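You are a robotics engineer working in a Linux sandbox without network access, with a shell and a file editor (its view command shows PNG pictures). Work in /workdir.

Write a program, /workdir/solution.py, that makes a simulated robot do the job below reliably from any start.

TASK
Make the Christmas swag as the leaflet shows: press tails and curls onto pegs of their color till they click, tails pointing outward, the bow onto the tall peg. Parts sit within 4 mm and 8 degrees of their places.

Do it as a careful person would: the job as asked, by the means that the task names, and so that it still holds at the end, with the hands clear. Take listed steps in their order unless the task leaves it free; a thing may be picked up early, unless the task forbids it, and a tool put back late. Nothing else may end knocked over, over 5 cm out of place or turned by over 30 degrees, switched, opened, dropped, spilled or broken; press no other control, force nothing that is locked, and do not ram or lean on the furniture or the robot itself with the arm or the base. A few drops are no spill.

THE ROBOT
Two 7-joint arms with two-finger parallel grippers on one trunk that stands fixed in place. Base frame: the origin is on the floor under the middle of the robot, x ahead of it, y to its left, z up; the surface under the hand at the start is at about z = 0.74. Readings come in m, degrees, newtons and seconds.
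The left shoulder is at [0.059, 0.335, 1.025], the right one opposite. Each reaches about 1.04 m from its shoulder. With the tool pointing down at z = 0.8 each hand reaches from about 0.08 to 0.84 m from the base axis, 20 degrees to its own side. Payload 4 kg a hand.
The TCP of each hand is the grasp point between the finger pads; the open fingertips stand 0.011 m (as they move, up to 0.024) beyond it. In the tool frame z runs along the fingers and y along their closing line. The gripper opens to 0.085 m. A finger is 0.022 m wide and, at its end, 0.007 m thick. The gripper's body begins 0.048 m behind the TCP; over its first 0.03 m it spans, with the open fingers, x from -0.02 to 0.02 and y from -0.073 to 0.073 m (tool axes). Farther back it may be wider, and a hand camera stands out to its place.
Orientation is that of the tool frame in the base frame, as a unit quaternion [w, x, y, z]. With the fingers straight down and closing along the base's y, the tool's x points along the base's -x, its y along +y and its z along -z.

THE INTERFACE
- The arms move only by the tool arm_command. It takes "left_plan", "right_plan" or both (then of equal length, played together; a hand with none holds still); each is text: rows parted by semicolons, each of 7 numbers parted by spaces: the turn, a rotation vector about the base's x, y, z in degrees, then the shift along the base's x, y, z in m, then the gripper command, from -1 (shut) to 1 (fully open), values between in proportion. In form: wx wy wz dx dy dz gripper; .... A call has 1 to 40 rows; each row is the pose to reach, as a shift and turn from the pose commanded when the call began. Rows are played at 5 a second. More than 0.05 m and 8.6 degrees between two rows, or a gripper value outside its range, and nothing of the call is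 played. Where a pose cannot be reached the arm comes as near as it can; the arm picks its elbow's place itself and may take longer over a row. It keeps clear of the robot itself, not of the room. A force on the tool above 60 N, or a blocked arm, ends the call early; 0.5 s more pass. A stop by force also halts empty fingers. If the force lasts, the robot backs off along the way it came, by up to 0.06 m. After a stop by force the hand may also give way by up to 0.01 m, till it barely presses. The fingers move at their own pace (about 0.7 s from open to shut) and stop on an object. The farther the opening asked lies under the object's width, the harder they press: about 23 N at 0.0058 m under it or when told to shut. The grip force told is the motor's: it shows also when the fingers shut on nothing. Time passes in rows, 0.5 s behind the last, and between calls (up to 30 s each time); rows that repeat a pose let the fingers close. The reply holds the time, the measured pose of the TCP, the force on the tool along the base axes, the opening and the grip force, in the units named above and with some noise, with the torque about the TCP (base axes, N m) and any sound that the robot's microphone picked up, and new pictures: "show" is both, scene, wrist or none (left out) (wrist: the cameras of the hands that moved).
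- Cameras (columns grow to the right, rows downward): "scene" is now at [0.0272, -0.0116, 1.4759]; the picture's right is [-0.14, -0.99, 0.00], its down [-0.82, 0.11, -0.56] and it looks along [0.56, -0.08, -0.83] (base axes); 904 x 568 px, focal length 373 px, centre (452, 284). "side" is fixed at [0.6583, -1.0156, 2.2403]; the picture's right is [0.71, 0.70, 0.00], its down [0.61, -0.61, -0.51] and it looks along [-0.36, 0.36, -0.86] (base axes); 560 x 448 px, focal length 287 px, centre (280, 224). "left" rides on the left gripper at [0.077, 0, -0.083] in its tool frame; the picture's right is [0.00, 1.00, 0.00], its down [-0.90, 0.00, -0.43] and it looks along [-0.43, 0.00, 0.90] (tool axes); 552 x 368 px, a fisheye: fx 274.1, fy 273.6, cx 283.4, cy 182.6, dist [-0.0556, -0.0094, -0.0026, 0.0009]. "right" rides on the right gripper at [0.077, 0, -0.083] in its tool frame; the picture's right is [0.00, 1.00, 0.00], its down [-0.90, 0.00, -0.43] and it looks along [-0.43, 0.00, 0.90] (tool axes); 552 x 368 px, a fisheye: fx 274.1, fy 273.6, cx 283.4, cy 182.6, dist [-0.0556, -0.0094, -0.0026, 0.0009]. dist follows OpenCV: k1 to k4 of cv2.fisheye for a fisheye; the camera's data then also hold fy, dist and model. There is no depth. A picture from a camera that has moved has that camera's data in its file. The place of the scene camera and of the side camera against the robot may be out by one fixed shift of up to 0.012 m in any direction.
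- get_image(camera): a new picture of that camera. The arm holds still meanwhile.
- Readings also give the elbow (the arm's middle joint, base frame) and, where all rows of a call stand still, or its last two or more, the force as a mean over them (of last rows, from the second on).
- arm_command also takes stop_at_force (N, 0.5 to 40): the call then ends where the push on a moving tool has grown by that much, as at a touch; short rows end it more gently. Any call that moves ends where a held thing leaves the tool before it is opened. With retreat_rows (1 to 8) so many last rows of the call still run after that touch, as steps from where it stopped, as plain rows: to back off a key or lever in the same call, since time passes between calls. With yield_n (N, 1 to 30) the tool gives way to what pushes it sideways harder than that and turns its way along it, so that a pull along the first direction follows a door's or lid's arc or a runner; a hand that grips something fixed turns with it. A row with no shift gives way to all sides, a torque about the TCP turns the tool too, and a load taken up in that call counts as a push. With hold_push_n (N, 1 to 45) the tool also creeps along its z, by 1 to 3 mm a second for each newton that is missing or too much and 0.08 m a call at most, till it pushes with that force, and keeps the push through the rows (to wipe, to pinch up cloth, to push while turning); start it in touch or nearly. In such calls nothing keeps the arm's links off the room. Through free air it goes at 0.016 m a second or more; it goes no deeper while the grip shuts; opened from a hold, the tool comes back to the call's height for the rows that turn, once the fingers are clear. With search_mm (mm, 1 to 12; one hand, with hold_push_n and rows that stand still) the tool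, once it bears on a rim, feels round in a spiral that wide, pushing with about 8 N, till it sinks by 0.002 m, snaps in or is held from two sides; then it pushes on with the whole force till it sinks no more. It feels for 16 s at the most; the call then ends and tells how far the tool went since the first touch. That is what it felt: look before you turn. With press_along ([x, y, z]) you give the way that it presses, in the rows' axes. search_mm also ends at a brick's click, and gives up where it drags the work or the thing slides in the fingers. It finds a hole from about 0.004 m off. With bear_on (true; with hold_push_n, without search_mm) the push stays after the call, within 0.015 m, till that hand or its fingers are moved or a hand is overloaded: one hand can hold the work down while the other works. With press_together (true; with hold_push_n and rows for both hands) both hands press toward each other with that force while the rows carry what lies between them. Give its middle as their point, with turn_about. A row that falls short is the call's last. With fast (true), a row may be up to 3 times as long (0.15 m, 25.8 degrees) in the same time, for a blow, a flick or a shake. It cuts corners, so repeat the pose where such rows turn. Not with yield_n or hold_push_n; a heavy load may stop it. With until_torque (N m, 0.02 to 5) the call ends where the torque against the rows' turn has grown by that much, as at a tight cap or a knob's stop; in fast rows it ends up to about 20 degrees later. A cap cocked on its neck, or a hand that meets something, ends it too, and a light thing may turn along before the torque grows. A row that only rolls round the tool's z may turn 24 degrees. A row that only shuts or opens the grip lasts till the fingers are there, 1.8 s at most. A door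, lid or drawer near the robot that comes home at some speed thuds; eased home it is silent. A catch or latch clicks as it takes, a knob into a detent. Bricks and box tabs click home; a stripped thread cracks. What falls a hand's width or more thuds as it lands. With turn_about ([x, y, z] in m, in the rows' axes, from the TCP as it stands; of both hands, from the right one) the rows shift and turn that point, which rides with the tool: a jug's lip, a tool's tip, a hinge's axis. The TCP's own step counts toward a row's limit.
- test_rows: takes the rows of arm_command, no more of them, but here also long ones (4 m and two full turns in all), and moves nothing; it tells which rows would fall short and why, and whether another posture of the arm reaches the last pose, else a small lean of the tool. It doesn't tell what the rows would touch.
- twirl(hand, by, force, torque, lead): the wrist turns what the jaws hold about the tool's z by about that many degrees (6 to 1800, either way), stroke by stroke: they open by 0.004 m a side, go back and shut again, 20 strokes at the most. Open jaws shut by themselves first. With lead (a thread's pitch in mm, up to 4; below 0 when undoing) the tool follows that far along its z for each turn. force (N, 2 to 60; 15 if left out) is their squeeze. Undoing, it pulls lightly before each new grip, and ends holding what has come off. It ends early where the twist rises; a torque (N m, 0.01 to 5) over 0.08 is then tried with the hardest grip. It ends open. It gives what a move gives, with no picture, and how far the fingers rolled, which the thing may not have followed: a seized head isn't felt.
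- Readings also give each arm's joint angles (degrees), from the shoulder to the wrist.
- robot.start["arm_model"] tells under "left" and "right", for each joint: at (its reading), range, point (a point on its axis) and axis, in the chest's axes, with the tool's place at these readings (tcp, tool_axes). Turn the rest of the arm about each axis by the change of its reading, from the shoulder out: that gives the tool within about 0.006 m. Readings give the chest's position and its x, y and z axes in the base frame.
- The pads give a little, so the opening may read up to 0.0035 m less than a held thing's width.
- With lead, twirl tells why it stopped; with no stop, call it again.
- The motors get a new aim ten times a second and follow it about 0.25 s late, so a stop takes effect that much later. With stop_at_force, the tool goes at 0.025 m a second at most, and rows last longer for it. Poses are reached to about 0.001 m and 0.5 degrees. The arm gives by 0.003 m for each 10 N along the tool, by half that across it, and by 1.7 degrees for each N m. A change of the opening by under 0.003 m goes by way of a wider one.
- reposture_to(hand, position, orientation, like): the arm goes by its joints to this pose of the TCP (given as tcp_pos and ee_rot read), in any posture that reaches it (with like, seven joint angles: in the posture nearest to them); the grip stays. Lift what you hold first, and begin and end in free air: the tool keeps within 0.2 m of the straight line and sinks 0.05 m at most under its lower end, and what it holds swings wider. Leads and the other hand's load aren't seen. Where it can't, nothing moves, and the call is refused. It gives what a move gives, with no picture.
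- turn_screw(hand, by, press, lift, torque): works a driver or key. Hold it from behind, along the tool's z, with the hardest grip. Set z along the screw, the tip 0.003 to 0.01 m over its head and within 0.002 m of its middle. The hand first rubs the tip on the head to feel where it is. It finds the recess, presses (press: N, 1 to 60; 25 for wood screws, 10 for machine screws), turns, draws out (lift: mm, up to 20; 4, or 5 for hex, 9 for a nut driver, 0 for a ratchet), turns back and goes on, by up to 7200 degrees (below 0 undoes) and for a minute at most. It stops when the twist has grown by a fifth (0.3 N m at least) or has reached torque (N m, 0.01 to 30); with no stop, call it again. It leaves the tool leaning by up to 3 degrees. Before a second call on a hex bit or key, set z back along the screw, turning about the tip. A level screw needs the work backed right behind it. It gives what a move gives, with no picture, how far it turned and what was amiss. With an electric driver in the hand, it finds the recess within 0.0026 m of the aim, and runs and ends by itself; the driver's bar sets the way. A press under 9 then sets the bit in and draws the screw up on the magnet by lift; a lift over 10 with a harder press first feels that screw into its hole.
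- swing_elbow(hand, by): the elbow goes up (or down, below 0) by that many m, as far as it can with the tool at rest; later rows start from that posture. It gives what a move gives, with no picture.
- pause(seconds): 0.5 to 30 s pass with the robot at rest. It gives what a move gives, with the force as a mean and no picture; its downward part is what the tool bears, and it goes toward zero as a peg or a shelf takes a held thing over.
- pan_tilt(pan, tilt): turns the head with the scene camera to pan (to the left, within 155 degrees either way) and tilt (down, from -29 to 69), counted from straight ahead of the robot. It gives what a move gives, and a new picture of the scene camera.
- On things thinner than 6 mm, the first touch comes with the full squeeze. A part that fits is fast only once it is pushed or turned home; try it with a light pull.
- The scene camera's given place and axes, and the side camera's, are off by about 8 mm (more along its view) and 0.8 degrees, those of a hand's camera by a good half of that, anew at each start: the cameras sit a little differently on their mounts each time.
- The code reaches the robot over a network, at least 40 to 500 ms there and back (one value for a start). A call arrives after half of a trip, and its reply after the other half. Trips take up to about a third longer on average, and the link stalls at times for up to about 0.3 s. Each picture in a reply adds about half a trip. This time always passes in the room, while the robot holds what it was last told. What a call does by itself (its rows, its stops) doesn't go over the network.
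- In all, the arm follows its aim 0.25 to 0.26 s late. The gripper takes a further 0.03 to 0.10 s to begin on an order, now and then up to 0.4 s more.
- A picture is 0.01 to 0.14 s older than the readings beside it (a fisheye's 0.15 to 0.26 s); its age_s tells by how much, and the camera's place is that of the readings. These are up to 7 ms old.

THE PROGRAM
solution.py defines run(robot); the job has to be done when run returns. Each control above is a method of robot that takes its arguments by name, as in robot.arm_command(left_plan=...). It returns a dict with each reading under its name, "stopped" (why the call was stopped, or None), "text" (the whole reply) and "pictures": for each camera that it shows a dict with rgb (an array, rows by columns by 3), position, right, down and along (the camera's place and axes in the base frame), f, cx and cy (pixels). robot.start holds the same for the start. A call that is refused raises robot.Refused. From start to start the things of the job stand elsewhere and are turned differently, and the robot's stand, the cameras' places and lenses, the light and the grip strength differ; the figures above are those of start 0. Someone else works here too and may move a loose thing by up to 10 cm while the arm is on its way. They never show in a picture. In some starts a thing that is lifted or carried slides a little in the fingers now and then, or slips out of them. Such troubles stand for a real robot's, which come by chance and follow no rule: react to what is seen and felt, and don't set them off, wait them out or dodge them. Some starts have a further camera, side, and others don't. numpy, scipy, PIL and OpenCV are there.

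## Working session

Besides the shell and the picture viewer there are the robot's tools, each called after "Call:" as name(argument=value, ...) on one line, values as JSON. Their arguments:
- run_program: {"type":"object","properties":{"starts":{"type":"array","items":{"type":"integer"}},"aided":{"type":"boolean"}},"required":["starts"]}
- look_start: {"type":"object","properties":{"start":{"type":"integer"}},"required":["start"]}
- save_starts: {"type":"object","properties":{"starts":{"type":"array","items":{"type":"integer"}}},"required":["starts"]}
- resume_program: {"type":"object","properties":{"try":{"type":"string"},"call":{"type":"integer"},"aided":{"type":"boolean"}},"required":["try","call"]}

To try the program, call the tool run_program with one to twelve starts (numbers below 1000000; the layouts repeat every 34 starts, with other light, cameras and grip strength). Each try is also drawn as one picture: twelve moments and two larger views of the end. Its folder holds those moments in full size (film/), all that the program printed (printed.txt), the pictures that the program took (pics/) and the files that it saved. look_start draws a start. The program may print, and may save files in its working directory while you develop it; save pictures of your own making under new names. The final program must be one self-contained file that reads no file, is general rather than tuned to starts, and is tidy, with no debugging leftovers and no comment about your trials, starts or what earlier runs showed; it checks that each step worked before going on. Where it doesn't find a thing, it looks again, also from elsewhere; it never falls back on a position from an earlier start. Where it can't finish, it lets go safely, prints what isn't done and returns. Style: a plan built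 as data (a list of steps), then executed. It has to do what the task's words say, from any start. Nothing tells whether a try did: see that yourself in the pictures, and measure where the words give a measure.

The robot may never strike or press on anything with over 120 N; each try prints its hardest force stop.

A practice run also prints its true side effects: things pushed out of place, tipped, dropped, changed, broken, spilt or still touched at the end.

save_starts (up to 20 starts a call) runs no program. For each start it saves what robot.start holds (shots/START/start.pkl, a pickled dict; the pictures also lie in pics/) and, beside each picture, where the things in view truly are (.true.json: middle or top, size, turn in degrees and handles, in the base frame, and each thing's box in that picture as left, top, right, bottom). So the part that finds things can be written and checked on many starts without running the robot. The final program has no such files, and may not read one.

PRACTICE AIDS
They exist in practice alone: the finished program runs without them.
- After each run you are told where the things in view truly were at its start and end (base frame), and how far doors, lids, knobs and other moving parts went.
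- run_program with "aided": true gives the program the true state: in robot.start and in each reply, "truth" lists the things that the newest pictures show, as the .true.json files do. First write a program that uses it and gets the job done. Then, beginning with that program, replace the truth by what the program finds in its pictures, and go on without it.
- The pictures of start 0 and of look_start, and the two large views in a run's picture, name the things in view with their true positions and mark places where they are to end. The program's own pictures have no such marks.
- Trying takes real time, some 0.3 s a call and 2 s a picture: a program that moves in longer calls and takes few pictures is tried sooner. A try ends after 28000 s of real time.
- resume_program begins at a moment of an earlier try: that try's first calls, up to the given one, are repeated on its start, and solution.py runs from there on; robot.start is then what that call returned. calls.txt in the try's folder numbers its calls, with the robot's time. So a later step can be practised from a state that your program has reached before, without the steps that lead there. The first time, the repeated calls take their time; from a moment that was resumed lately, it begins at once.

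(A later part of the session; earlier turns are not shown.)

```bash
cd /workdir && cat src/p2_vision.py src/p3_arms.py
```

```text
# ---------------------------------------------------------------- pictures

def hand_boxes(opening):
    """The hand as boxes in tool axes: (x from, x to, y from, y to, z from, z to)."""
    pad, tip = opening / 2, 0.024 - 0.013 * (opening / 0.085) ** 2
    finger = [(0.011, pad, pad + 0.007, tip - 0.018, tip),
              (0.011, pad, pad + 0.011, tip - 0.031, tip - 0.018),
              (0.014, pad, pad + 0.016, tip - 0.040, tip - 0.031),
              (0.014, pad, pad + 0.024, tip - 0.050, tip - 0.040),
              (0.019, 0.6 * pad + 0.0035, pad + 0.032, -0.05, tip - 0.050),
              (0.020, 0, max(pad + 0.032, 0.06), -0.09, -0.05)]
    boxes = [(-x, x, side * y0, side * y1, z0, z1) for x, y0, y1, z0, z1 in finger for side in (1, -1)]
    return boxes + [(-0.034, 0.034, -0.04, 0.04, -0.095, -0.075)]


WRIST_BOXES = [(0.055, 0.1, -0.016, 0.016, -0.125, -0.078), (-0.06, 0.06, -0.03, 0.03, -0.145, -0.105),
               (0.03, 0.072, -0.047, 0.047, -0.185, -0.14), (-0.042, 0.042, -0.042, 0.042, -0.36, -0.09)]


def box_points(box, step):
    axes = [span(box[k], box[k + 1], step) for k in (0, 2, 4)]
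    return np.concatenate([grid(*(a[[0, -1]] if k == face else a for k, a in enumerate(axes)))
                           for face in range(3)])


def features(rgb):
    """Brightness and two colour contrasts, all zero on the bare table."""
    level = np.maximum(rgb.mean(-1), 0) + 0.12
    return np.stack([0.35 * np.log(level / 1.12), 0.7 * (rgb[..., 0] - rgb[..., 1]) / level,
                     0.7 * (rgb[..., 1] - rgb[..., 2]) / level], -1)


class View:
    """One picture with its camera. A hand's view also has the tool's pose and, in tool axes, what hides the table."""

    def __init__(self, picture):
        self.given = np.eye(4)
        self.given[:3] = np.transpose([picture[key] for key in ("right", "down", "along", "position")])
        self.pose = self.given
        self.focal = np.array([picture["f"], picture.get("fy", picture["f"])])
        self.centre = np.array([picture["cx"], picture["cy"]])
        self.lens = picture["dist"] if picture.get("model") == "fisheye" else None
        self.tool, self.hidden = None, []
        self.raw = np.float32(picture["rgb"])

    @property
    def eye(self):
        return self.pose[:3, 3]

    def mask(self, hidden):
        """Mark the pixels that neither the lens's rim nor the given clouds of points cover."""
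        clear = np.ones(self.raw.shape[:2], np.uint8)
        if self.lens is not None:
            rows, columns = np.indices(clear.shape)
            clear[np.hypot(columns - self.centre[0], rows - self.centre[1]) > 0.95 * self.focal[0]] = 0
        for points in hidden:
            cv2.fillConvexPoly(clear, cv2.convexHull(np.int32(np.round(self.project(points)))), 0)
        self.clear = np.float32(cv2.erode(clear, np.ones((5, 5), np.uint8), borderValue=0))
        self.blurred = {}

    def mounted(self, mount, table):
        """Apply the correction of the camera's mount, mask the hand and balance on the table's white."""
        self.pose = self.given @ mount
        self.mask([carry(self.tool, points) for points in self.hidden])
        top = grid(span(*table[:, 0], 0.006), span(*table[:, 1], 0.006), [TABLE_Z])
        pixels = self.project(top)
        colours = self.lookup(self.raw, pixels[self.seen(pixels)])
        if len(colours) < 100:
            colours = self.raw.reshape(-1, 3)
        paleness = colours.min(1)
        self.rgb = self.raw / np.float32(np.median(colours[paleness >= np.percentile(paleness, 70)], 0) + 1)
        return self

    def without(self, points):
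        """The same view with these points, given in tool axes, masked as well."""
        view = copy.copy(self)
        view.mask([carry(self.tool, cloud) for cloud in self.hidden + [points]])
        return view

    def bent(self, angle):
        k, square = self.lens, angle * angle
        return 1 + square * (k[0] + square * (k[1] + square * (k[2] + square * k[3])))

    def project(self, points, pose=None):
        pose = self.pose if pose is None else pose
        local = (points - pose[:3, 3]) @ pose[:3, :3]
        if self.lens is None:
            scale = 1 / np.maximum(local[..., 2], 1e-3)
        else:
            radius = np.hypot(local[..., 0], local[..., 1]) + 1e-9
            angle = np.minimum(np.arctan2(radius, local[..., 2]), 1.4)
            scale = angle * self.bent(angle) / radius
        return local[..., :2] * scale[..., None] * self.focal + self.centre

    def rays(self, pixels):
        flat = (pixels - self.centre) / self.focal
        reach = np.hypot(flat[..., 0], flat[..., 1]) + 1e-9
        angle = np.arctan(reach)
        if self.lens is not None:
            for _ in range(8):
                angle = reach / self.bent(np.minimum(angle, 1.4))
        local = np.concatenate([flat * (np.sin(angle) / reach)[..., None], np.cos(angle)[..., None]], -1)
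        return local @ self.pose[:3, :3].T

    @staticmethod
    def lookup(image, pixels):
        flat = np.float32(pixels).reshape(-1, 2)
        padded = np.resize(flat, (len(flat) // 512 + 1, 512, 2))
        values = cv2.remap(image, padded, None, cv2.INTER_LINEAR)
        return values.reshape(-1, *image.shape[2:])[:len(flat)].reshape(*pixels.shape[:-1], *image.shape[2:])

    def seen(self, pixels):
        return self.lookup(self.clear, pixels) > 0.99

    def slant(self, points):
        """How far from straight down the camera looks at these points, in degrees."""
        away = points - self.eye
        return np.degrees(np.arctan2(np.hypot(away[..., 0], away[..., 1]), -away[..., 2]))

    def feature_image(self, blur):
        """The picture's features after a blur (in pixels) that takes nothing from the hand."""
        blur = max(0.5, round(blur * 2) / 2)
        if blur not in self.blurred:
            share = cv2.GaussianBlur(self.clear, (0, 0), blur)[..., None] + 1e-3
            self.blurred[blur] = features(cv2.GaussianBlur(self.rgb * self.clear[..., None], (0, 0), blur) / share)
        return self.blurred[blur]


# ---------------------------------------------------------------- matching looks to pictures

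class Template:
    """How a thing at a pose should appear in one view, kept as points that ride with the thing."""

    def __init__(self, name, pose, view, blur, margin=None):
        grain = 0.0007 if blur < 0.001 else 0.0013 if blur < 0.003 else 0.0025
        look = look_of(name, grain)
        points = carry(pose, look[:, :3])
        depth = np.linalg.norm(points - view.eye, axis=1)
        pixels_per_m = view.focal[0] / np.median(depth)
        cell = max(1.0, 1.4 * grain * pixels_per_m)
        self.view, self.blur = view, blur * pixels_per_m
        margin = (0.002 + 2 * blur if margin is None else margin) * pixels_per_m / cell
        pixels = view.project(points).clip(-100, np.add(view.raw.shape[1::-1], 100))
        corner = pixels.min(0) - (margin + 3) * cell
        cells = np.int32(np.round((pixels - corner) / cell))
        order = np.argsort(-depth)
        front = np.full(tuple(cells.max(0) + int(margin) + 4), -1)
        front[tuple(cells[order].T)] = order
        gap, nearest = ndimage.distance_transform_edt(front < 0, return_indices=True)
        front = front[tuple(nearest)]
        colour = np.where(ndimage.binary_closing(gap == 0)[..., None], look[front, 3:], 1.0)
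        colour = cv2.GaussianBlur(np.float32(colour), (0, 0), np.hypot(self.blur, 0.7) / cell)
        kept = np.argwhere(gap <= margin)
        kept = kept[::1 + len(kept) // 3000]
        rays = view.rays(kept * cell + corner)
        self.points = carry(np.linalg.inv(pose), view.eye + rays * depth[front[tuple(kept.T)], None])
        self.expected = features(colour[tuple(kept.T)])

    def below(self, height):
        """Keep only what lies lower than height on the thing."""
        kept = self.points[:, 2] < height
        self.points, self.expected = self.points[kept], self.expected[kept]
        return self

    def as_seen(self, pose):
        """Expect from now on just what the picture shows of the thing at this pose."""
        found, seen = self.observed(carry(pose, self.points))
        self.points, self.expected = self.points[seen], found[seen]
        return self

    def observed(self, points):
        pixels = self.view.project(points)
        return self.view.lookup(self.view.feature_image(self.blur), pixels), self.view.seen(pixels)

    def scores(self, poses):
        """How well picture and template agree at each pose (1 at best), and the share that is in sight."""
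        found, seen = self.observed(carry_each(poses, self.points))
        weight = seen[..., None] / (seen.sum(1)[:, None, None] + 1e-6)
        found_mean, own_mean = (weight * found).sum(1), (weight * self.expected).sum(1)
        found, own = found - found_mean[:, None], self.expected - own_mean[:, None]
        spread = (weight * (found ** 2 + own ** 2)).sum((1, 2)) + 0.5 * ((found_mean - own_mean) ** 2).sum(1)
        return 2 * (weight * found * own).sum((1, 2)) / (spread + 1e-6), seen.mean(1)

    def misfit(self, pose, used):
        found = self.observed(carry(pose, self.points[used]))[0]
        found, own = found - found.mean(0), self.expected[used] - self.expected[used].mean(0)
        return found / (found.std() + 1e-6) - own / (own.std() + 1e-6)


def on_table(pose):
    """The ways in which a thing can move on the table: x and y in mm, the turn in degrees."""
    place = shift(*pose[:3, 3])
    return lambda v: shift(v[0] / 1000, v[1] / 1000) @ place @ turn(z=v[2]) @ np.linalg.inv(place) @ pose


def in_fingers(pose):
    """The ways in which a thing can slide between the pads: along the tool's x and z in mm, tilt and turn."""
    return lambda v: shift(v[0] / 1000, 0, v[1] / 1000) @ turn(y=v[2]) @ pose @ turn(z=v[3])


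def align(templates, moved, stiffness, rounds=8):
    """The values for which the pose moved(values) makes the templates fit their pictures best.

    The stiffness holds each value to zero where the pictures say little about it.
    """
    values = np.zeros(len(stiffness))
    for _ in range(rounds):
        pose = moved(values)
        used = [(t, t.observed(carry(pose, t.points))[1]) for t in templates]
        used = [(t, seen) for t, seen in used if seen.sum() > 30]
        if not used:
            break

        def misfit(change):
            trial = moved(values + change)
            return np.concatenate([t.misfit(trial, seen) for t, seen in used])

        error = misfit(0)
        weight = np.repeat(1 / np.sqrt(1 + (error ** 2).sum(1) / 2), 3)
        slopes = np.transpose([(misfit(0.5 * e) - misfit(-0.5 * e)).ravel() * weight for e in np.eye(len(values))])
        step = -np.linalg.solve(slopes.T @ slopes + np.diag(stiffness),
                                slopes.T @ (error.ravel() * weight) + stiffness * values)
        values = values + np.clip(1.3 * step, -5, 5)
        if abs(step).max() < 0.05:
            break
    return values


def settle(name, pose, views, blurs, margin=None):
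    """Refine a thing's place on the table, coarse to fine. Returns pose, score and the share in sight."""
    for blur in blurs:
        templates = [Template(name, pose, view, blur, margin) for view in views]
        moved = on_table(pose)
        pose = moved(align(templates, moved, [0.05] * 3))
    scores, shares = np.transpose([np.ravel(t.scores(pose[None])) for t in templates])
    return pose, scores @ shares / (shares.sum() + 1e-6), shares.max()


def locate_peg(view, colour, expected):
    """Where this view shows the foot of a peg that is expected at about that pose, or None."""
    pose = expected
    for blur in (0.002, 0.0007):
        template = Template(colour, pose, view, blur, margin=0.002 + blur if colour == "tall" else 0.0)
        pose = shift(*align([template], lambda v: shift(*v / 1000) @ pose, [0.05] * 2) / 1000) @ pose
    return pose[:3, 3] if template.scores(pose[None])[0][0] > 0.5 and apart(pose, expected) < 0.012 else None


class Finder:
    """Searches a top view made from a picture for one look, at all places and headings."""

    def __init__(self, name, rest, cell=0.004, size=128, headings=range(0, 360, 10)):
        self.name, self.rest, self.cell, self.size, self.headings = name, rest, cell, size, list(headings)
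        look = look_of(name, 0.0007)
        points = carry(rest, look[:, :3])
        order = np.argsort(points[:, 2])
        fine = 3
        spectra = []
        for angle in self.headings:
            cells = np.int32(np.round(carry(turn(z=angle), points[order])[:, :2] / cell * fine + 1))
            colour = np.ones((size * fine, size * fine, 3), np.float32)
            colour[tuple((cells + size // 2 * fine).T)] = look[order, 3:]
            colour = cv2.resize(colour, (size, size), interpolation=cv2.INTER_AREA)
            window = ndimage.binary_dilation(colour.min(2) < 0.95, iterations=2)[..., None]
            own = features(cv2.GaussianBlur(colour, (0, 0), 0.8)) * window
            spectra.append(fft.rfft2(np.fft.ifftshift(np.float32(np.dstack([own, window])), (0, 1)), axes=(0, 1)))
        self.spectra, self.energy = np.conj(spectra), (own ** 2).sum()
        self.height = TABLE_Z + np.median(points[:, 2])

    def candidates(self, view, middle, table, least):
        """Poses at which the match peaks above least, best first."""
        offsets = (np.arange(self.size) - self.size // 2) * self.cell
        places = grid(middle[0] + offsets, middle[1] + offsets, [self.height]).reshape(self.size, self.size, 3)
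        pixels = view.project(places)
        beyond = view.eye + (places - view.eye) * (TABLE_Z - view.eye[2]) / (self.height - view.eye[2])
        seen = view.seen(pixels)
        inside = seen & ((beyond[..., :2] > table[0]) & (beyond[..., :2] < table[1])).all(-1)
        found = view.lookup(view.feature_image(0.9 * self.cell * view.focal[0] / (view.eye[2] - self.height)), pixels)
        light = ndimage.grey_closing(np.where(inside, found[..., 0], -0.3), size=int(0.1 / self.cell))
        found[..., 0] -= np.maximum(ndimage.uniform_filter(light, 9), -0.25)
        found *= np.where(inside | seen & (np.hypot(found[..., 1], found[..., 2]) > 0.12), 1, 0)[..., None]
        spectrum = fft.rfft2(np.float32(np.dstack([found, (found ** 2).sum(-1)])), axes=(0, 1)) * self.spectra
        score = 2 * fft.irfft2(spectrum[..., :3].sum(-1)) / (fft.irfft2(spectrum[..., 3]) + self.energy)
        best = score.max(0)
        peaks = np.argwhere((best == ndimage.maximum_filter(best, 9)) & (best > least))
        return [shift(*places[i, j, :2], TABLE_Z) @ turn(z=self.headings[score[:, i, j].argmax()]) @ self.rest
                for i, j in sorted(peaks, key=lambda peak: -best[tuple(peak)])]


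def find_table(views, fronts, rights):
    """The table's corners, from the steps in brightness at its front and right edges."""
    def best_edge(places, along, axes):
        points = grid(places, along, [TABLE_Z])[:, axes].reshape(len(places), len(along), 3)
        inward = np.array([0.006, 0, 0])[axes]
        steps = 0
        for view in views:
            light = np.log(view.raw.mean(-1) + 10)
            inner, outer = view.project(points + inward), view.project(points - inward)
            step = np.clip(view.lookup(light, inner) - view.lookup(light, outer), 0, 0.7)
            steps = steps + (step * (view.seen(inner) & view.seen(outer))).sum(1)
        return places[ndimage.gaussian_filter1d(steps, 3).argmax()]

    front = best_edge(span(*fronts, 0.002), span(rights[0], rights[1] + 1, 0.004), [0, 1, 2])
    right = best_edge(span(*rights, 0.002), span(front, front + TABLE_SIZE[0], 0.004), [1, 0, 2])
    return np.array([front, right]) + [[0, 0], TABLE_SIZE]


def find_leaflet(view, table):
    """The leaflet stands at the back of the table and faces the robot. Returns its pose and score."""
    x, y = table[1, 0] - 0.23, table[:, 1].mean()
    template = Template("leaflet", shift(x, y, TABLE_Z), view, 0.012, margin=0.0)
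    poses = np.array([shift(x + dx, y + dy, TABLE_Z) @ turn(z=angle) for dx, dy, angle in
                      grid(span(-0.075, 0.075, 0.015), span(-0.21, 0.21, 0.015), span(-12, 12, 6))])
    best = np.concatenate([template.scores(some)[0] for some in np.array_split(poses, 10)]).argmax()
    return settle("leaflet", poses[best], [view], (0.008, 0.004), margin=0.0)[:2]


def find_frame(view, filled, table):
    """The pose and score of the frame, with the parts that it bears."""
    finder = Finder(filled, np.eye(4), cell=0.008, size=144, headings=range(0, 360, 6))
    poses = finder.candidates(view, table.mean(0), table, 0.1)[:2]
    fits = [settle(filled, pose @ turn(z=flip), [view], (0.008, 0.004))[:2] for pose in poses for flip in (0, 180)]
    return max(fits, key=lambda fit: fit[1], default=(None, 0))


def fit_mount(sights, frame):
    """The camera's mount and the frame's pose that best explain sights: (view, point of the frame, pixel)."""
    moved = on_table(frame)

    def misfit(values):
        mount, pose = shift(*values[:3] / 1000) @ turn(*values[3:6]), moved(values[6:])
        return np.concatenate([view.project(carry(pose, point), view.given @ mount) - pixel
                               for view, point, pixel in sights])

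    fit = least_squares(misfit, np.zeros(9), loss="soft_l1", f_scale=0.5)
    return shift(*fit.x[:3] / 1000) @ turn(*fit.x[3:6]), moved(fit.x[6:]), np.sqrt(np.mean(fit.fun ** 2))
# ---------------------------------------------------------------- the arms

DOWN = turn(y=180)
UPPER_ARM, FOREARM, WRIST, LINK_RADIUS = 0.421, 0.314, 0.31, 0.06
WIDEST = 0.085
PARKED_JOINTS = [0, 15, 0, 60, 0, 55, 0]


class Setback(Exception):
    """Something did not go as planned; the text says what."""


def poses_of(stances):
    """A stance is x, y, z, yaw, lean and roll. At zero angles the fingers point down."""
    stances = np.atleast_2d(stances)
    poses = np.tile(np.eye(4), (len(stances), 1, 1))
    poses[:, :3, :3] = Rotation.from_euler("ZYX", stances[:, 3:], degrees=True).as_matrix()
    poses[:, :3, 3] = stances[:, :3]
    return poses @ DOWN


def stances_of(poses):
    poses = np.reshape(poses, (-1, 4, 4))
    return np.c_[poses[:, :3, 3], Rotation.from_matrix((poses @ DOWN)[:, :3, :3]).as_euler("ZYX", degrees=True)]


def line_through(stances, stride=0.04, swing=7.0):
    """Evenly spaced stances from the first one, which is left out, through all the others."""
    pieces = []
    for start, end in zip(stances, stances[1:]):
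        count = max(np.linalg.norm((end - start)[:3]) / stride, np.linalg.norm((end - start)[3:]) / swing, 1)
        pieces.append(np.linspace(start, end, int(np.ceil(count)) + 1)[1:])
    return np.concatenate(pieces)


class Arm:
    """One arm: where it is, what it can reach and how it is moved."""

    def __init__(self, robot, name):
        self.robot, self.name = robot, name
        self.side = 1 if name == "left" else -1
        self.shoulder = np.add(robot.start["chest position"], robot.start["arm_model"][name]["point"][1])
        self.read(robot.start)
        self.camera = np.linalg.inv(self.tool) @ View(robot.start["pictures"][name]).given
        self.mount = np.eye(4)
        self.asked, self.heard, self.hold = self.opening, "", None
        self.park = np.array([0.7, self.side * 0.38, 1.3, self.side * 180, 50, 0])
        self.spoilt = np.empty((0, 6))

    def read(self, reply, yaw=None):
        """Take in a reply. The hand's yaw is counted nearest to yaw, else as the last joint suggests."""
        w, x, y, z = reply[self.name + "_ee_rot"]
        self.tool = shift(*reply[self.name + "_tcp_pos"])
        self.tool[:3, :3] = Rotation.from_quat([x, y, z, w]).as_matrix()
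        self.opening, self.joints = reply[self.name + "_grip_width"], reply[self.name + "_joint angles"]
        self.elbow = np.array(reply[self.name + "_elbow"])
        self.aim, self.stance = self.tool, stances_of(self.tool)[0]
        if yaw is None:
            yaw = self.stance[3] + self.side * (180 - self.joints[6] - self.twists(self.stance)[0])
        self.stance[3] = yaw + wrapped(self.stance[3] - yaw)

    # What the arm can do.

    def wrists(self, stances):
        poses = poses_of(stances)
        return poses[:, :3, 3] - WRIST * poses[:, :3, 2] - self.shoulder

    def twists(self, stances):
        """How far the hand is turned against the arm; 180 degrees is the middle of its range."""
        wrists = self.wrists(stances)
        return self.side * (np.atleast_2d(stances)[:, 3] - np.degrees(np.arctan2(wrists[:, 1], wrists[:, 0])))

    def in_range(self, stances):
        """The same stances with their yaw counted within the wrist's range."""
        stances = np.array(stances, float, ndmin=2)
        stances[:, 3] += self.side * 360 * np.ceil((5 - self.twists(stances)) / 360)
        return stances

    def elbows(self, stances, swivel):
        """The elbow from the shoulder, when it is swung outward from its highest place by swivel degrees."""
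        wrists = self.wrists(stances)
        reach = np.linalg.norm(wrists, axis=1, keepdims=True)
        along = wrists / reach
        outward = unit(self.side * np.cross([0, 0, 1], along))
        near = (UPPER_ARM ** 2 - FOREARM ** 2 + reach ** 2) / (2 * reach)
        swivel = np.radians(swivel).reshape(-1, 1)
        across = self.side * np.cross(along, outward) * np.cos(swivel) + outward * np.sin(swivel)
        return along * near + across * np.sqrt(np.maximum(UPPER_ARM ** 2 - near ** 2, 0))

    def widest_elbows(self, stances):
        """The arm swings its elbow outward as the hand twists toward the low end of its range."""
        return self.shoulder + self.elbows(stances, np.interp(self.twists(stances), [20, 240], [50, 5]))

    def strain(self, stances, wall):
        """A cost for each stance, infinite where the arm cannot take it or its elbow might meet the wall.

        The elbow has to stay ahead of the shoulder: an upper arm that passes the upright winds up the shoulder.
        """
        wrists, twists, lean = self.wrists(stances), self.twists(stances), np.atleast_2d(stances)[:, 4]
        reach = np.linalg.norm(wrists, axis=1)
        elbows = self.elbows(stances, 0)
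        bend = angle_between(wrists - elbows, poses_of(stances)[:, :3, 2])
        ahead = (elbows[:, :2] * unit(wrists[:, :2])).sum(1)
        across = np.linalg.norm((wrists + (0, 2 * self.shoulder[1], 0))[:, :2], axis=1)
        cost = (np.interp(twists, [0, 40, 100, 260, 320, 365], [6, 1, 0, 0, 0.5, 5])
                + np.interp(reach, [0.25, 0.29, 0.7, 0.727], [1.5, 0, 0, 1])
                + np.interp(ahead, [0.05, 0.11], [1.5, 0])
                + np.interp(lean, [-60, -20, 0, 20, 60], [8, 1.2, 0, 0.6, 4]))
        possible = ((reach > 0.252) & (reach < 0.727) & (bend < 110) & (ahead > 0.05) & (across > 0.26)
                    & (abs(twists - 183) < 182) & (abs(lean) < 66)
                    & (self.widest_elbows(stances)[:, 1] < wall - LINK_RADIUS - 0.015))
        return np.where(possible, cost, np.inf)

    # Moving it.

    def play(self, stances, **options):
        """Play stances as the rows of one call. True if they ran to their end, False at a touch."""
        poses = poses_of(stances)
        turns = Rotation.from_matrix(poses[:, :3, :3] @ self.aim[:3, :3].T).as_rotvec(degrees=True)
        rows = np.c_[turns, poses[:, :3, 3] - self.aim[:3, 3], np.full(len(poses), 2 * self.asked / WIDEST - 1)]
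        plan = "; ".join(" ".join(f"{value:.5f}" for value in row) for row in rows)
        self.reply = self.robot.arm_command(**{self.name + "_plan": plan}, **options)
        self.read(self.reply, (stances[0][3] + stances[-1][3]) / 2)
        self.heard += str(self.reply.get("heard", ""))
        stopped = self.reply["stopped"]
        if self.hold and ("left the tool" in str(stopped) or self.opening < 0.5 * self.hold.width):
            lost, self.hold = self.hold, None
            raise Setback(f"the {lost.name} slipped out of the fingers")
        if stopped and "as much as was asked" not in stopped:
            raise Setback(stopped)
        short = re.search(r"out of reach\D*(\d+)", self.reply["text"])
        if short and not stopped:
            self.aim = poses[min(int(short[1]), len(poses)) - 1]
            raise Setback(f"the {self.name} arm fell short")
        return not stopped

    def follow(self, stances):
        for first in range(0, len(stances), 20):
            self.play(stances[first:first + 20])

    def straight(self, pose, stride=0.02, touch=None):
        """Go straight to a pose near by; with touch, only until the push has grown by that many N."""
        goal = stances_of(pose)[0]
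        goal[3] = self.stance[3] + wrapped(goal[3] - self.stance[3])
        stances = line_through([self.stance, goal], stride)
        if touch is None:
            return self.follow(stances)
        return all(self.play(stances[first:first + 36], stop_at_force=touch) for first in range(0, len(stances), 36))

    def fingers(self, opening):
        self.asked = min(opening, WIDEST)
        self.play([self.stance] * 4)

    def hidden(self):
        return [box_points(box, 0.01) for box in hand_boxes(self.opening)]

    def outlook(self):
        """The hand's camera in tool axes, with the hand and its load masked."""
        view = View(self.robot.start["pictures"][self.name])
        view.pose = self.camera @ self.mount
        view.mask(self.hidden() + ([self.hold.bulk] if self.hold else []))
        return view

    def picture(self):
        self.play([self.stance] * 2, show="wrist")
        view = View(self.reply["pictures"][self.name])
        view.tool, view.hidden = view.given @ np.linalg.inv(self.camera), self.hidden()
        return view

    def raise_elbow(self):
        """Bring the elbow back up if it has drifted farther out than the plans allow for."""
        if self.side * (self.elbow - self.widest_elbows(self.stance)[0])[1] > 0.02:
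            self.read(self.robot.swing_elbow(hand=self.name, by=0.1), self.stance[3])

    def unwind(self):
        """Go by the joints to the easy posture in which the arm waits, high over its side of the table."""
        self.straight(shift(z=max(0.0, 1.06 - self.stance[2])) @ self.tool, 0.04)
        pose = poses_of(self.park)[0]
        x, y, z, w = Rotation.from_matrix(pose[:3, :3]).as_quat().tolist()
        self.read(self.robot.reposture_to(hand=self.name, position=pose[:3, 3].tolist(),
                                          orientation=[w, x, y, z], like=PARKED_JOINTS))
```

```bash
cd /workdir && cat src/p4_world.py
```

```text
# ---------------------------------------------------------------- parts and ways to grip them

# A grip is the tool's pose in the part's axes. With a skew, the hand comes from the side by so many
# degrees and the part rights itself between the pads: good enough to fetch it out of a corner.
Grip = namedtuple("Grip", "pose width cost skew", defaults=[0])
Kind = namedtuple("Kind", "bulk middle radius spread turns least grips")


def tail_grips():
    """Across the socket's tube, with the pads just short of the ribbon."""
    return [Grip(shift(0.003, 0, 0.028) @ turn(y=lean) @ shift(-0.011, 0, 0.005 + 0.00026 * max(0, -lean))
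                 @ turn(z=yaw) @ DOWN, 0.016, yaw / 100 + max(0, lean) / 40 + abs(skew) / 6, skew)
            for lean in range(-40, 41, 10) for yaw in (0, 180) for skew in (0, 10, -10, 20, -20, 30, -30)]


def curl_grips():
    """Round the top of the rolls, from any side."""
    return [Grip(shift(z=0.072 - 0.00013 * abs(lean)) @ turn(z=yaw) @ turn(y=lean) @ DOWN, 0.052,
                 abs(wrapped(yaw, 90)) / 150)
            for lean in (-30, -15, 0, 15, 30, 45, 60) for yaw in range(0, 360, 15)]


def bow_grips():
    """By the topmost loop, along it or across it."""
    return [Grip(shift(z=0.083) @ turn(z=yaw) @ turn(y=lean) @ shift(z=0.015 + 0.00015 * abs(lean)) @ DOWN,
                 0.022 if yaw % 180 else 0.030, 0.5 if yaw % 180 else 0.0)
            for lean in range(-20, 41, 10) for yaw in range(0, 360, 90)]


TAIL = Kind(TAIL_BULK, (0.043, 0, 0.02), 0.062, 0.024, (0,), 0.6, tail_grips())
CURL = Kind(CURL_BULK, (0, 0, 0.05), 0.03, 0.014, (0, 90, 180, 270), 0.5, curl_grips())
BOW = Kind(BOW_BULK, (0, 0, 0.05), 0.077, 0.022, (0,), 0.6, bow_grips())
KINDS = {"dotted tail": TAIL, "striped tail": TAIL, "jute curl": CURL, "red curl": CURL, "bow": BOW}


@dataclass(eq=False)
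class Part:
    """A loose part; slant and score belong to the picture that gave its pose."""
    name: str
    pose: np.ndarray
    slant: float = 90.0
    score: float = 0.0

    @property
    def kind(self):
        return KINDS[self.name]

    @property
    def middle(self):
        return carry(self.pose, self.kind.middle)

    def overlaps(self, other):
        return np.linalg.norm((self.middle - other.middle)[:2]) < 0.6 * (self.kind.radius + other.kind.radius)


@dataclass
class Hold:
    """A part in the fingers: its pose in tool axes and how it looked when it was gripped."""
    name: str
    pose: np.ndarray
    width: float
    imprint: list = None

    @property
    def bulk(self):
        return carry(self.pose, KINDS[self.name].bulk[::7])

    def learn(self, view):
        """Take the first look at the part in the fingers, which have centred it."""
        self.pose[1, 3] = 0
        if KINDS[self.name] is not CURL:
            return self.follow(view)
        self.imprint = [Template(self.name, view.tool @ self.pose, view, blur, margin=0.0).as_seen(view.tool @ self.pose)
                        for blur in (0.003, 0.0009)]

    def follow(self, view):
        """Find how the part sits in the fingers by now. False if it cannot be made out."""
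        pose = self.pose
        for stage, blur in enumerate((0.004, 0.002, 0.0009)):
            if self.imprint:
                template = self.imprint[stage > 0]
                template.view = view
            else:
                template = Template(self.name, view.tool @ pose, view, blur, margin=0.0)
            slid = in_fingers(pose)
            pose = slid(align([template], lambda values: view.tool @ slid(values), [1, 1, 0.3, 0.3]))
        self.score = template.scores((view.tool @ pose)[None])[0][0]
        if self.score > 0.45:
            self.pose = pose
        return self.score > 0.45


@lru_cache(None)
def hand_bulk(opening):
    return np.concatenate([box_points(box, 0.005) for box in hand_boxes(opening)]
                          + [box_points(box, 0.011) for box in WRIST_BOXES])


class Terrain:
    """The height of all that stands on or by the table, widened by each of a few margins."""
    CELL, CORNER, SHAPE = 0.002, np.array([-0.1, -1.1]), np.array([650, 1100])
    MARGINS = np.array([0.002, 0.004, 0.008, 0.014, 0.024])

    def __init__(self, points, table):
        self.heights = np.full(self.SHAPE, TABLE_Z, np.float32)
        np.maximum.at(self.heights.ravel(), self.cells(points), np.float32(points[:, 2]))
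        self.wall = table[1, 1] + WALL_GAP
        back, left = np.unravel_index(self.cells(table[1] + WALL_GAP - 0.008), self.SHAPE)
        self.heights[back:], self.heights[:, left:] = 2, 2
        layers = [self.heights]
        for size in 2 * np.int32(np.round(np.diff(self.MARGINS, prepend=0) / self.CELL)) + 1:
            layers.append(cv2.dilate(layers[-1], cv2.getStructuringElement(cv2.MORPH_ELLIPSE, (size, size))))
        self.widened = [layer.ravel() for layer in layers[1:]]

    def cells(self, points):
        rows, columns = (np.int32((points[..., k] - self.CORNER[k]) / self.CELL).clip(0, self.SHAPE[k] - 1)
                         for k in (0, 1))
        return rows * self.SHAPE[1] + columns

    def room(self, poses, bulk, above=0.004):
        """For each pose, the widest margin that the bulk keeps to all sides while it stays above everything."""
        points = np.transpose(np.float32(poses[:, :3, :3]) @ np.float32(bulk.T) + np.float32(poses[:, :3, 3:]),
                              (0, 2, 1))
        cells, floors = self.cells(points), points[..., 2] - above
        return np.max([margin * (layer[cells] < floors).all(1)
                       for margin, layer in zip(self.MARGINS, self.widened)], axis=0)

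    def hides(self, eye, points):
        along = points[:, None] + np.linspace(0.03, 0.7, 30)[:, None] * (eye - points)[:, None]
        return (self.heights.ravel()[self.cells(along)] > along[..., 2] + 0.012).any(1)


# ---------------------------------------------------------------- what is where

class Scene:
    """The table, the leaflet, the frame with its filled pegs and the loose parts, as last seen."""

    def __init__(self, table, leaflet, frame):
        self.table, self.leaflet, self.frame = table, leaflet, frame
        self.filled, self.loose = (), []
        self.finders = [Finder(name, np.eye(4), headings=range(0, 180 if kind is CURL else 360, 10))
                        for name, kind in KINDS.items()]

    def seat(self, peg):
        return self.frame @ seat_of(peg)

    def seated(self):
        return [Part(PART_FOR[peg.colour], self.seat(peg)) for peg in self.filled]

    def free_pegs(self):
        return [peg for peg in PEGS if peg not in self.filled]

    def terrain(self, *without):
        """All obstacles but the given parts and pegs."""
        bulks = [carry(self.leaflet, LEAFLET_BULK), carry(self.frame, FRAME_BULK)]
        bulks += [carry(part.pose, part.kind.bulk) for part in self.loose + self.seated() if part not in without]
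        bulks += [carry(self.seat(peg), PIN_BULK) for peg in self.free_pegs() if peg not in without]
        return Terrain(np.concatenate(bulks), self.table)

    @staticmethod
    def sighting(name, pose, view, blurs=(0.004, 0.002)):
        pose, score, share = settle(name, pose, [view], blurs)
        part = Part(name, pose, score=score if share > 0.6 else 0.0)
        part.slant = view.slant(part.middle)
        return part

    @staticmethod
    def in_view(part, view, slant):
        outline = view.project(carry(part.pose, part.kind.bulk[::50]))
        return view.slant(part.middle) < slant and view.seen(outline).mean() > 0.85

    def observe(self, view):
        """Bring the list of loose parts up to date with one picture."""
        checks = {part: self.sighting(part.name, part.pose, view)
                  for part in self.loose if self.in_view(part, view, 38)}
        sure = [seen for seen in checks.values() if seen.score > seen.kind.least + 0.15] + self.seated()
        sightings = list(checks.values())
        for finder in self.finders:
            for pose in finder.candidates(view, view.eye, self.table, 0.3)[:6]:
                guess = Part(finder.name, pose)
                if self.in_view(guess, view, 42) and not any(guess.overlaps(part) for part in sure):
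                    sightings.append(self.sighting(finder.name, pose, view))
        taken = self.seated()
        for seen in sorted(sightings, key=lambda part: -part.score):
            if seen.score > seen.kind.least and not any(seen.overlaps(part) for part in taken):
                taken.append(seen)
                self.enter(seen)
        for part, seen in checks.items():
            if seen.score < part.kind.least - 0.15 and part in self.loose:
                self.loose.remove(part)

    def enter(self, seen):
        """Put a sighting in the place of what was known there, unless that was seen better."""
        rivals = [part for part in self.loose if part.overlaps(seen)]
        if not any(np.linalg.norm(part.middle - seen.middle) < 0.008 and part.slant < seen.slant for part in rivals):
            self.loose = [part for part in self.loose if part not in rivals] + [seen]

    def shortage(self):
        """The names of the parts that are still needed but not known."""
        needed = Counter(PART_FOR[peg.colour] for peg in self.free_pegs())
        return needed - Counter(part.name for part in self.loose)

    def pegs_in(self, view):
        """The free pegs that this view should show, and where it shows them (None if it does not)."""
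        terrain, rim = self.terrain(*PEGS), lathe([(0.014, DISC_Z), (0.014, DISC_Z + 0.001)], 0.006)
        places = {}
        for peg in self.free_pegs():
            pose = self.frame @ shift(peg.x, peg.y)
            outline = carry(pose, rim)
            if (view.slant(pose[:3, 3]) < 48 and view.seen(view.project(outline)).all()
                    and not terrain.hides(view.eye, outline).any()):
                places[peg] = locate_peg(view, peg.colour, pose)
        return places

    def fit_frame(self, places, focus):
        """Move the frame so that its pegs lie where they were seen, those near focus above all."""
        own = np.array([(peg.x, peg.y, 0) for peg in places])
        weights = 1 / (0.0004 + 0.003 * np.linalg.norm(own - (focus.x, focus.y, 0), axis=1, keepdims=True))
        moved = on_table(self.frame)

        def misfit(values):
            return np.r_[((carry(moved(values), own) - list(places.values())) * weights).ravel(), values[2]]

        self.frame = moved(least_squares(misfit, np.zeros(3), loss="soft_l1").x)


# ---------------------------------------------------------------- planning

CARRY_Z = TABLE_Z + 0.115
RELEASE = 0.008
Transfer = namedtuple("Transfer", "cost arm part grip goal")


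def load_of(arm):
    """The hand and what it holds, as points in tool axes."""
    hand = hand_bulk(round(max(arm.opening, arm.asked), 3))
    return hand if arm.hold is None else np.concatenate([hand, arm.hold.bulk])


def lifted(stances, load):
    """The stances, raised as far as it takes to bring the load over all parts."""
    stances = np.array(stances, float, ndmin=2)
    stances[:, 2] += np.maximum(0, CARRY_Z - stances[:, 2] - (poses_of(stances)[:, 2, :3] @ load.T).min(1))
    return stances


def approach(grip):
    """The tool's pose, in the part's axes, in which the fingers close."""
    return shift(z=0.022 + 0.0004 * abs(grip.skew)) @ turn(x=grip.skew) @ shift(z=-0.022) @ grip.pose


def grip_costs(arm, grips, pose, terrain, spread=None):
    """For a part at this pose, the cost and the hand's yaw of each grip: to let go, or with a spread to pick up."""
    poses = pose @ np.array([grip.pose if spread is None else approach(grip) for grip in grips])
    stances = arm.in_range(stances_of(poses))
    costs = np.maximum(arm.strain(stances, terrain.wall), arm.strain(stances + (0, 0, 0.12, 0, 0, 0), terrain.wall))
    costs[abs(stances[:, 5]) > 40] = np.inf
    costs += 3 * (abs(stances[:, None] - arm.spoilt) < (0.01, 0.01, 0.01, 20, 8, 8)).all(2).sum(1)
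    widths = np.array([grip.width + (spread or RELEASE) for grip in grips])
    for width in set(widths[np.isfinite(costs)]):
        some = np.isfinite(costs) & (widths == width)
        room = terrain.room(poses[some], hand_bulk(width))
        costs[some] += np.where(room > 0, np.interp(room, terrain.MARGINS, [4, 2, 0.8, 0.3, 0]), np.inf)
    return costs, stances[:, 3]


def best_transfer(arm, part, terrain, goals):
    """The best grip for taking the part to one of the goals, each given with its grip_costs."""
    costs, yaws = grip_costs(arm, part.kind.grips, part.pose, terrain, part.kind.spread)
    costs = costs + [grip.cost for grip in part.kind.grips]
    totals = np.array([costs + there + abs(turned - yaws) / 400 for _, (there, turned) in goals])
    goal, grip = np.unravel_index(totals.argmin(), totals.shape)
    return Transfer(totals.min(), arm, part, part.kind.grips[grip], goals[goal][0])


def free_spots(terrain, table, radius, count):
    """Places on the table with room round them, the roomiest first."""
    free = np.zeros(terrain.SHAPE, bool)
    rows, columns = np.unravel_index(terrain.cells(table), terrain.SHAPE)
    free[rows[0]:rows[1], columns[0]:columns[1]] = True
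    room = cv2.distanceTransform(np.uint8(free & (terrain.heights < TABLE_Z + 0.002)), cv2.DIST_L2, 5) * terrain.CELL
    spots = []
    while len(spots) < count and room.max() > radius + 0.012:
        cell = np.unravel_index(room.argmax(), room.shape)
        spots.append(terrain.CORNER + np.multiply(cell, terrain.CELL))
        cv2.circle(room, (int(cell[1]), int(cell[0])), 35, 0, -1)
    return spots


def find_route(arm, goal, terrain):
    """Stances that lead from where the arm is to goal, over everything: straight if may be, else by a hub."""
    load = load_of(arm)
    start, end = lifted([arm.stance, goal], load)
    ways = [[start, end]]
    for x, y in grid([0.38, 0.48, 0.58], arm.side * span(-0.1, 0.5, 0.1)):
        first, middle, last = lifted([(x, y, 0.9, yaw, 0, 0) for yaw in np.linspace(start[3], end[3], 3)], load)
        ways += [[start, middle, end], [start, first, last, end]]
    least = min(0.014, *terrain.room(poses_of([start, end]), load, 0.012))
    for route in sorted((lifted(line_through(way), load) for way in ways), key=len):
        if (np.isfinite(arm.strain(route[:-1], terrain.wall)).all()
                and terrain.room(poses_of(route), load, 0.012).min() >= least):
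            return line_through([arm.stance, start, *route, goal], 0.049, 8.0)
    raise Setback(f"no free way for the {arm.name} hand")


def find_viewpoint(arm, point, radius, terrain, near, height=0.24, slant=0):
    """A stance like near from which the hand's camera sees a ball of this radius at about this slant."""
    load, outlook = load_of(arm), arm.outlook()
    offsets = span(-0.18, 0.18, 0.03)
    choices = grid(point[0] + offsets, point[1] + offsets, [TABLE_Z + height],
                   near[3] + np.array([0, 25, -25, 60, -60, 120, -120, 180]), [near[4], 0, 13, 26, 40], [0])
    choices[:, :3] -= poses_of(choices)[:, :3, :3] @ arm.camera[:3, 3]
    choices = arm.in_range(choices)
    costs = arm.strain(choices, terrain.wall) / 2 + abs(choices - near)[:, 3:5].sum(1) / 80
    choices, costs = lifted(choices[np.isfinite(costs)], load[::5]), costs[np.isfinite(costs)]
    poses = poses_of(choices)
    lines = point - (poses @ arm.camera)[:, :3, 3]
    pixels = outlook.project(((point - poses[:, :3, 3])[:, None] @ poses[:, :3, :3])[:, 0])
    leeway = outlook.lookup(cv2.distanceTransform(np.uint8(outlook.clear), cv2.DIST_L2, 5), pixels)
    costs += np.maximum(0, outlook.focal[0] * radius / np.linalg.norm(lines, axis=1) + 14 - leeway) / 6
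    costs += abs(angle_between(lines, np.array([0, 0, -1])) - slant) / 8
    for index in np.argsort(costs)[:400]:
        if np.isfinite(arm.strain(choices[index], terrain.wall)[0]) and terrain.room(poses[[index]], load, 0.012) >= 0.014:
            return choices[index]
    raise Setback(f"no viewpoint for the {arm.name} hand")
```

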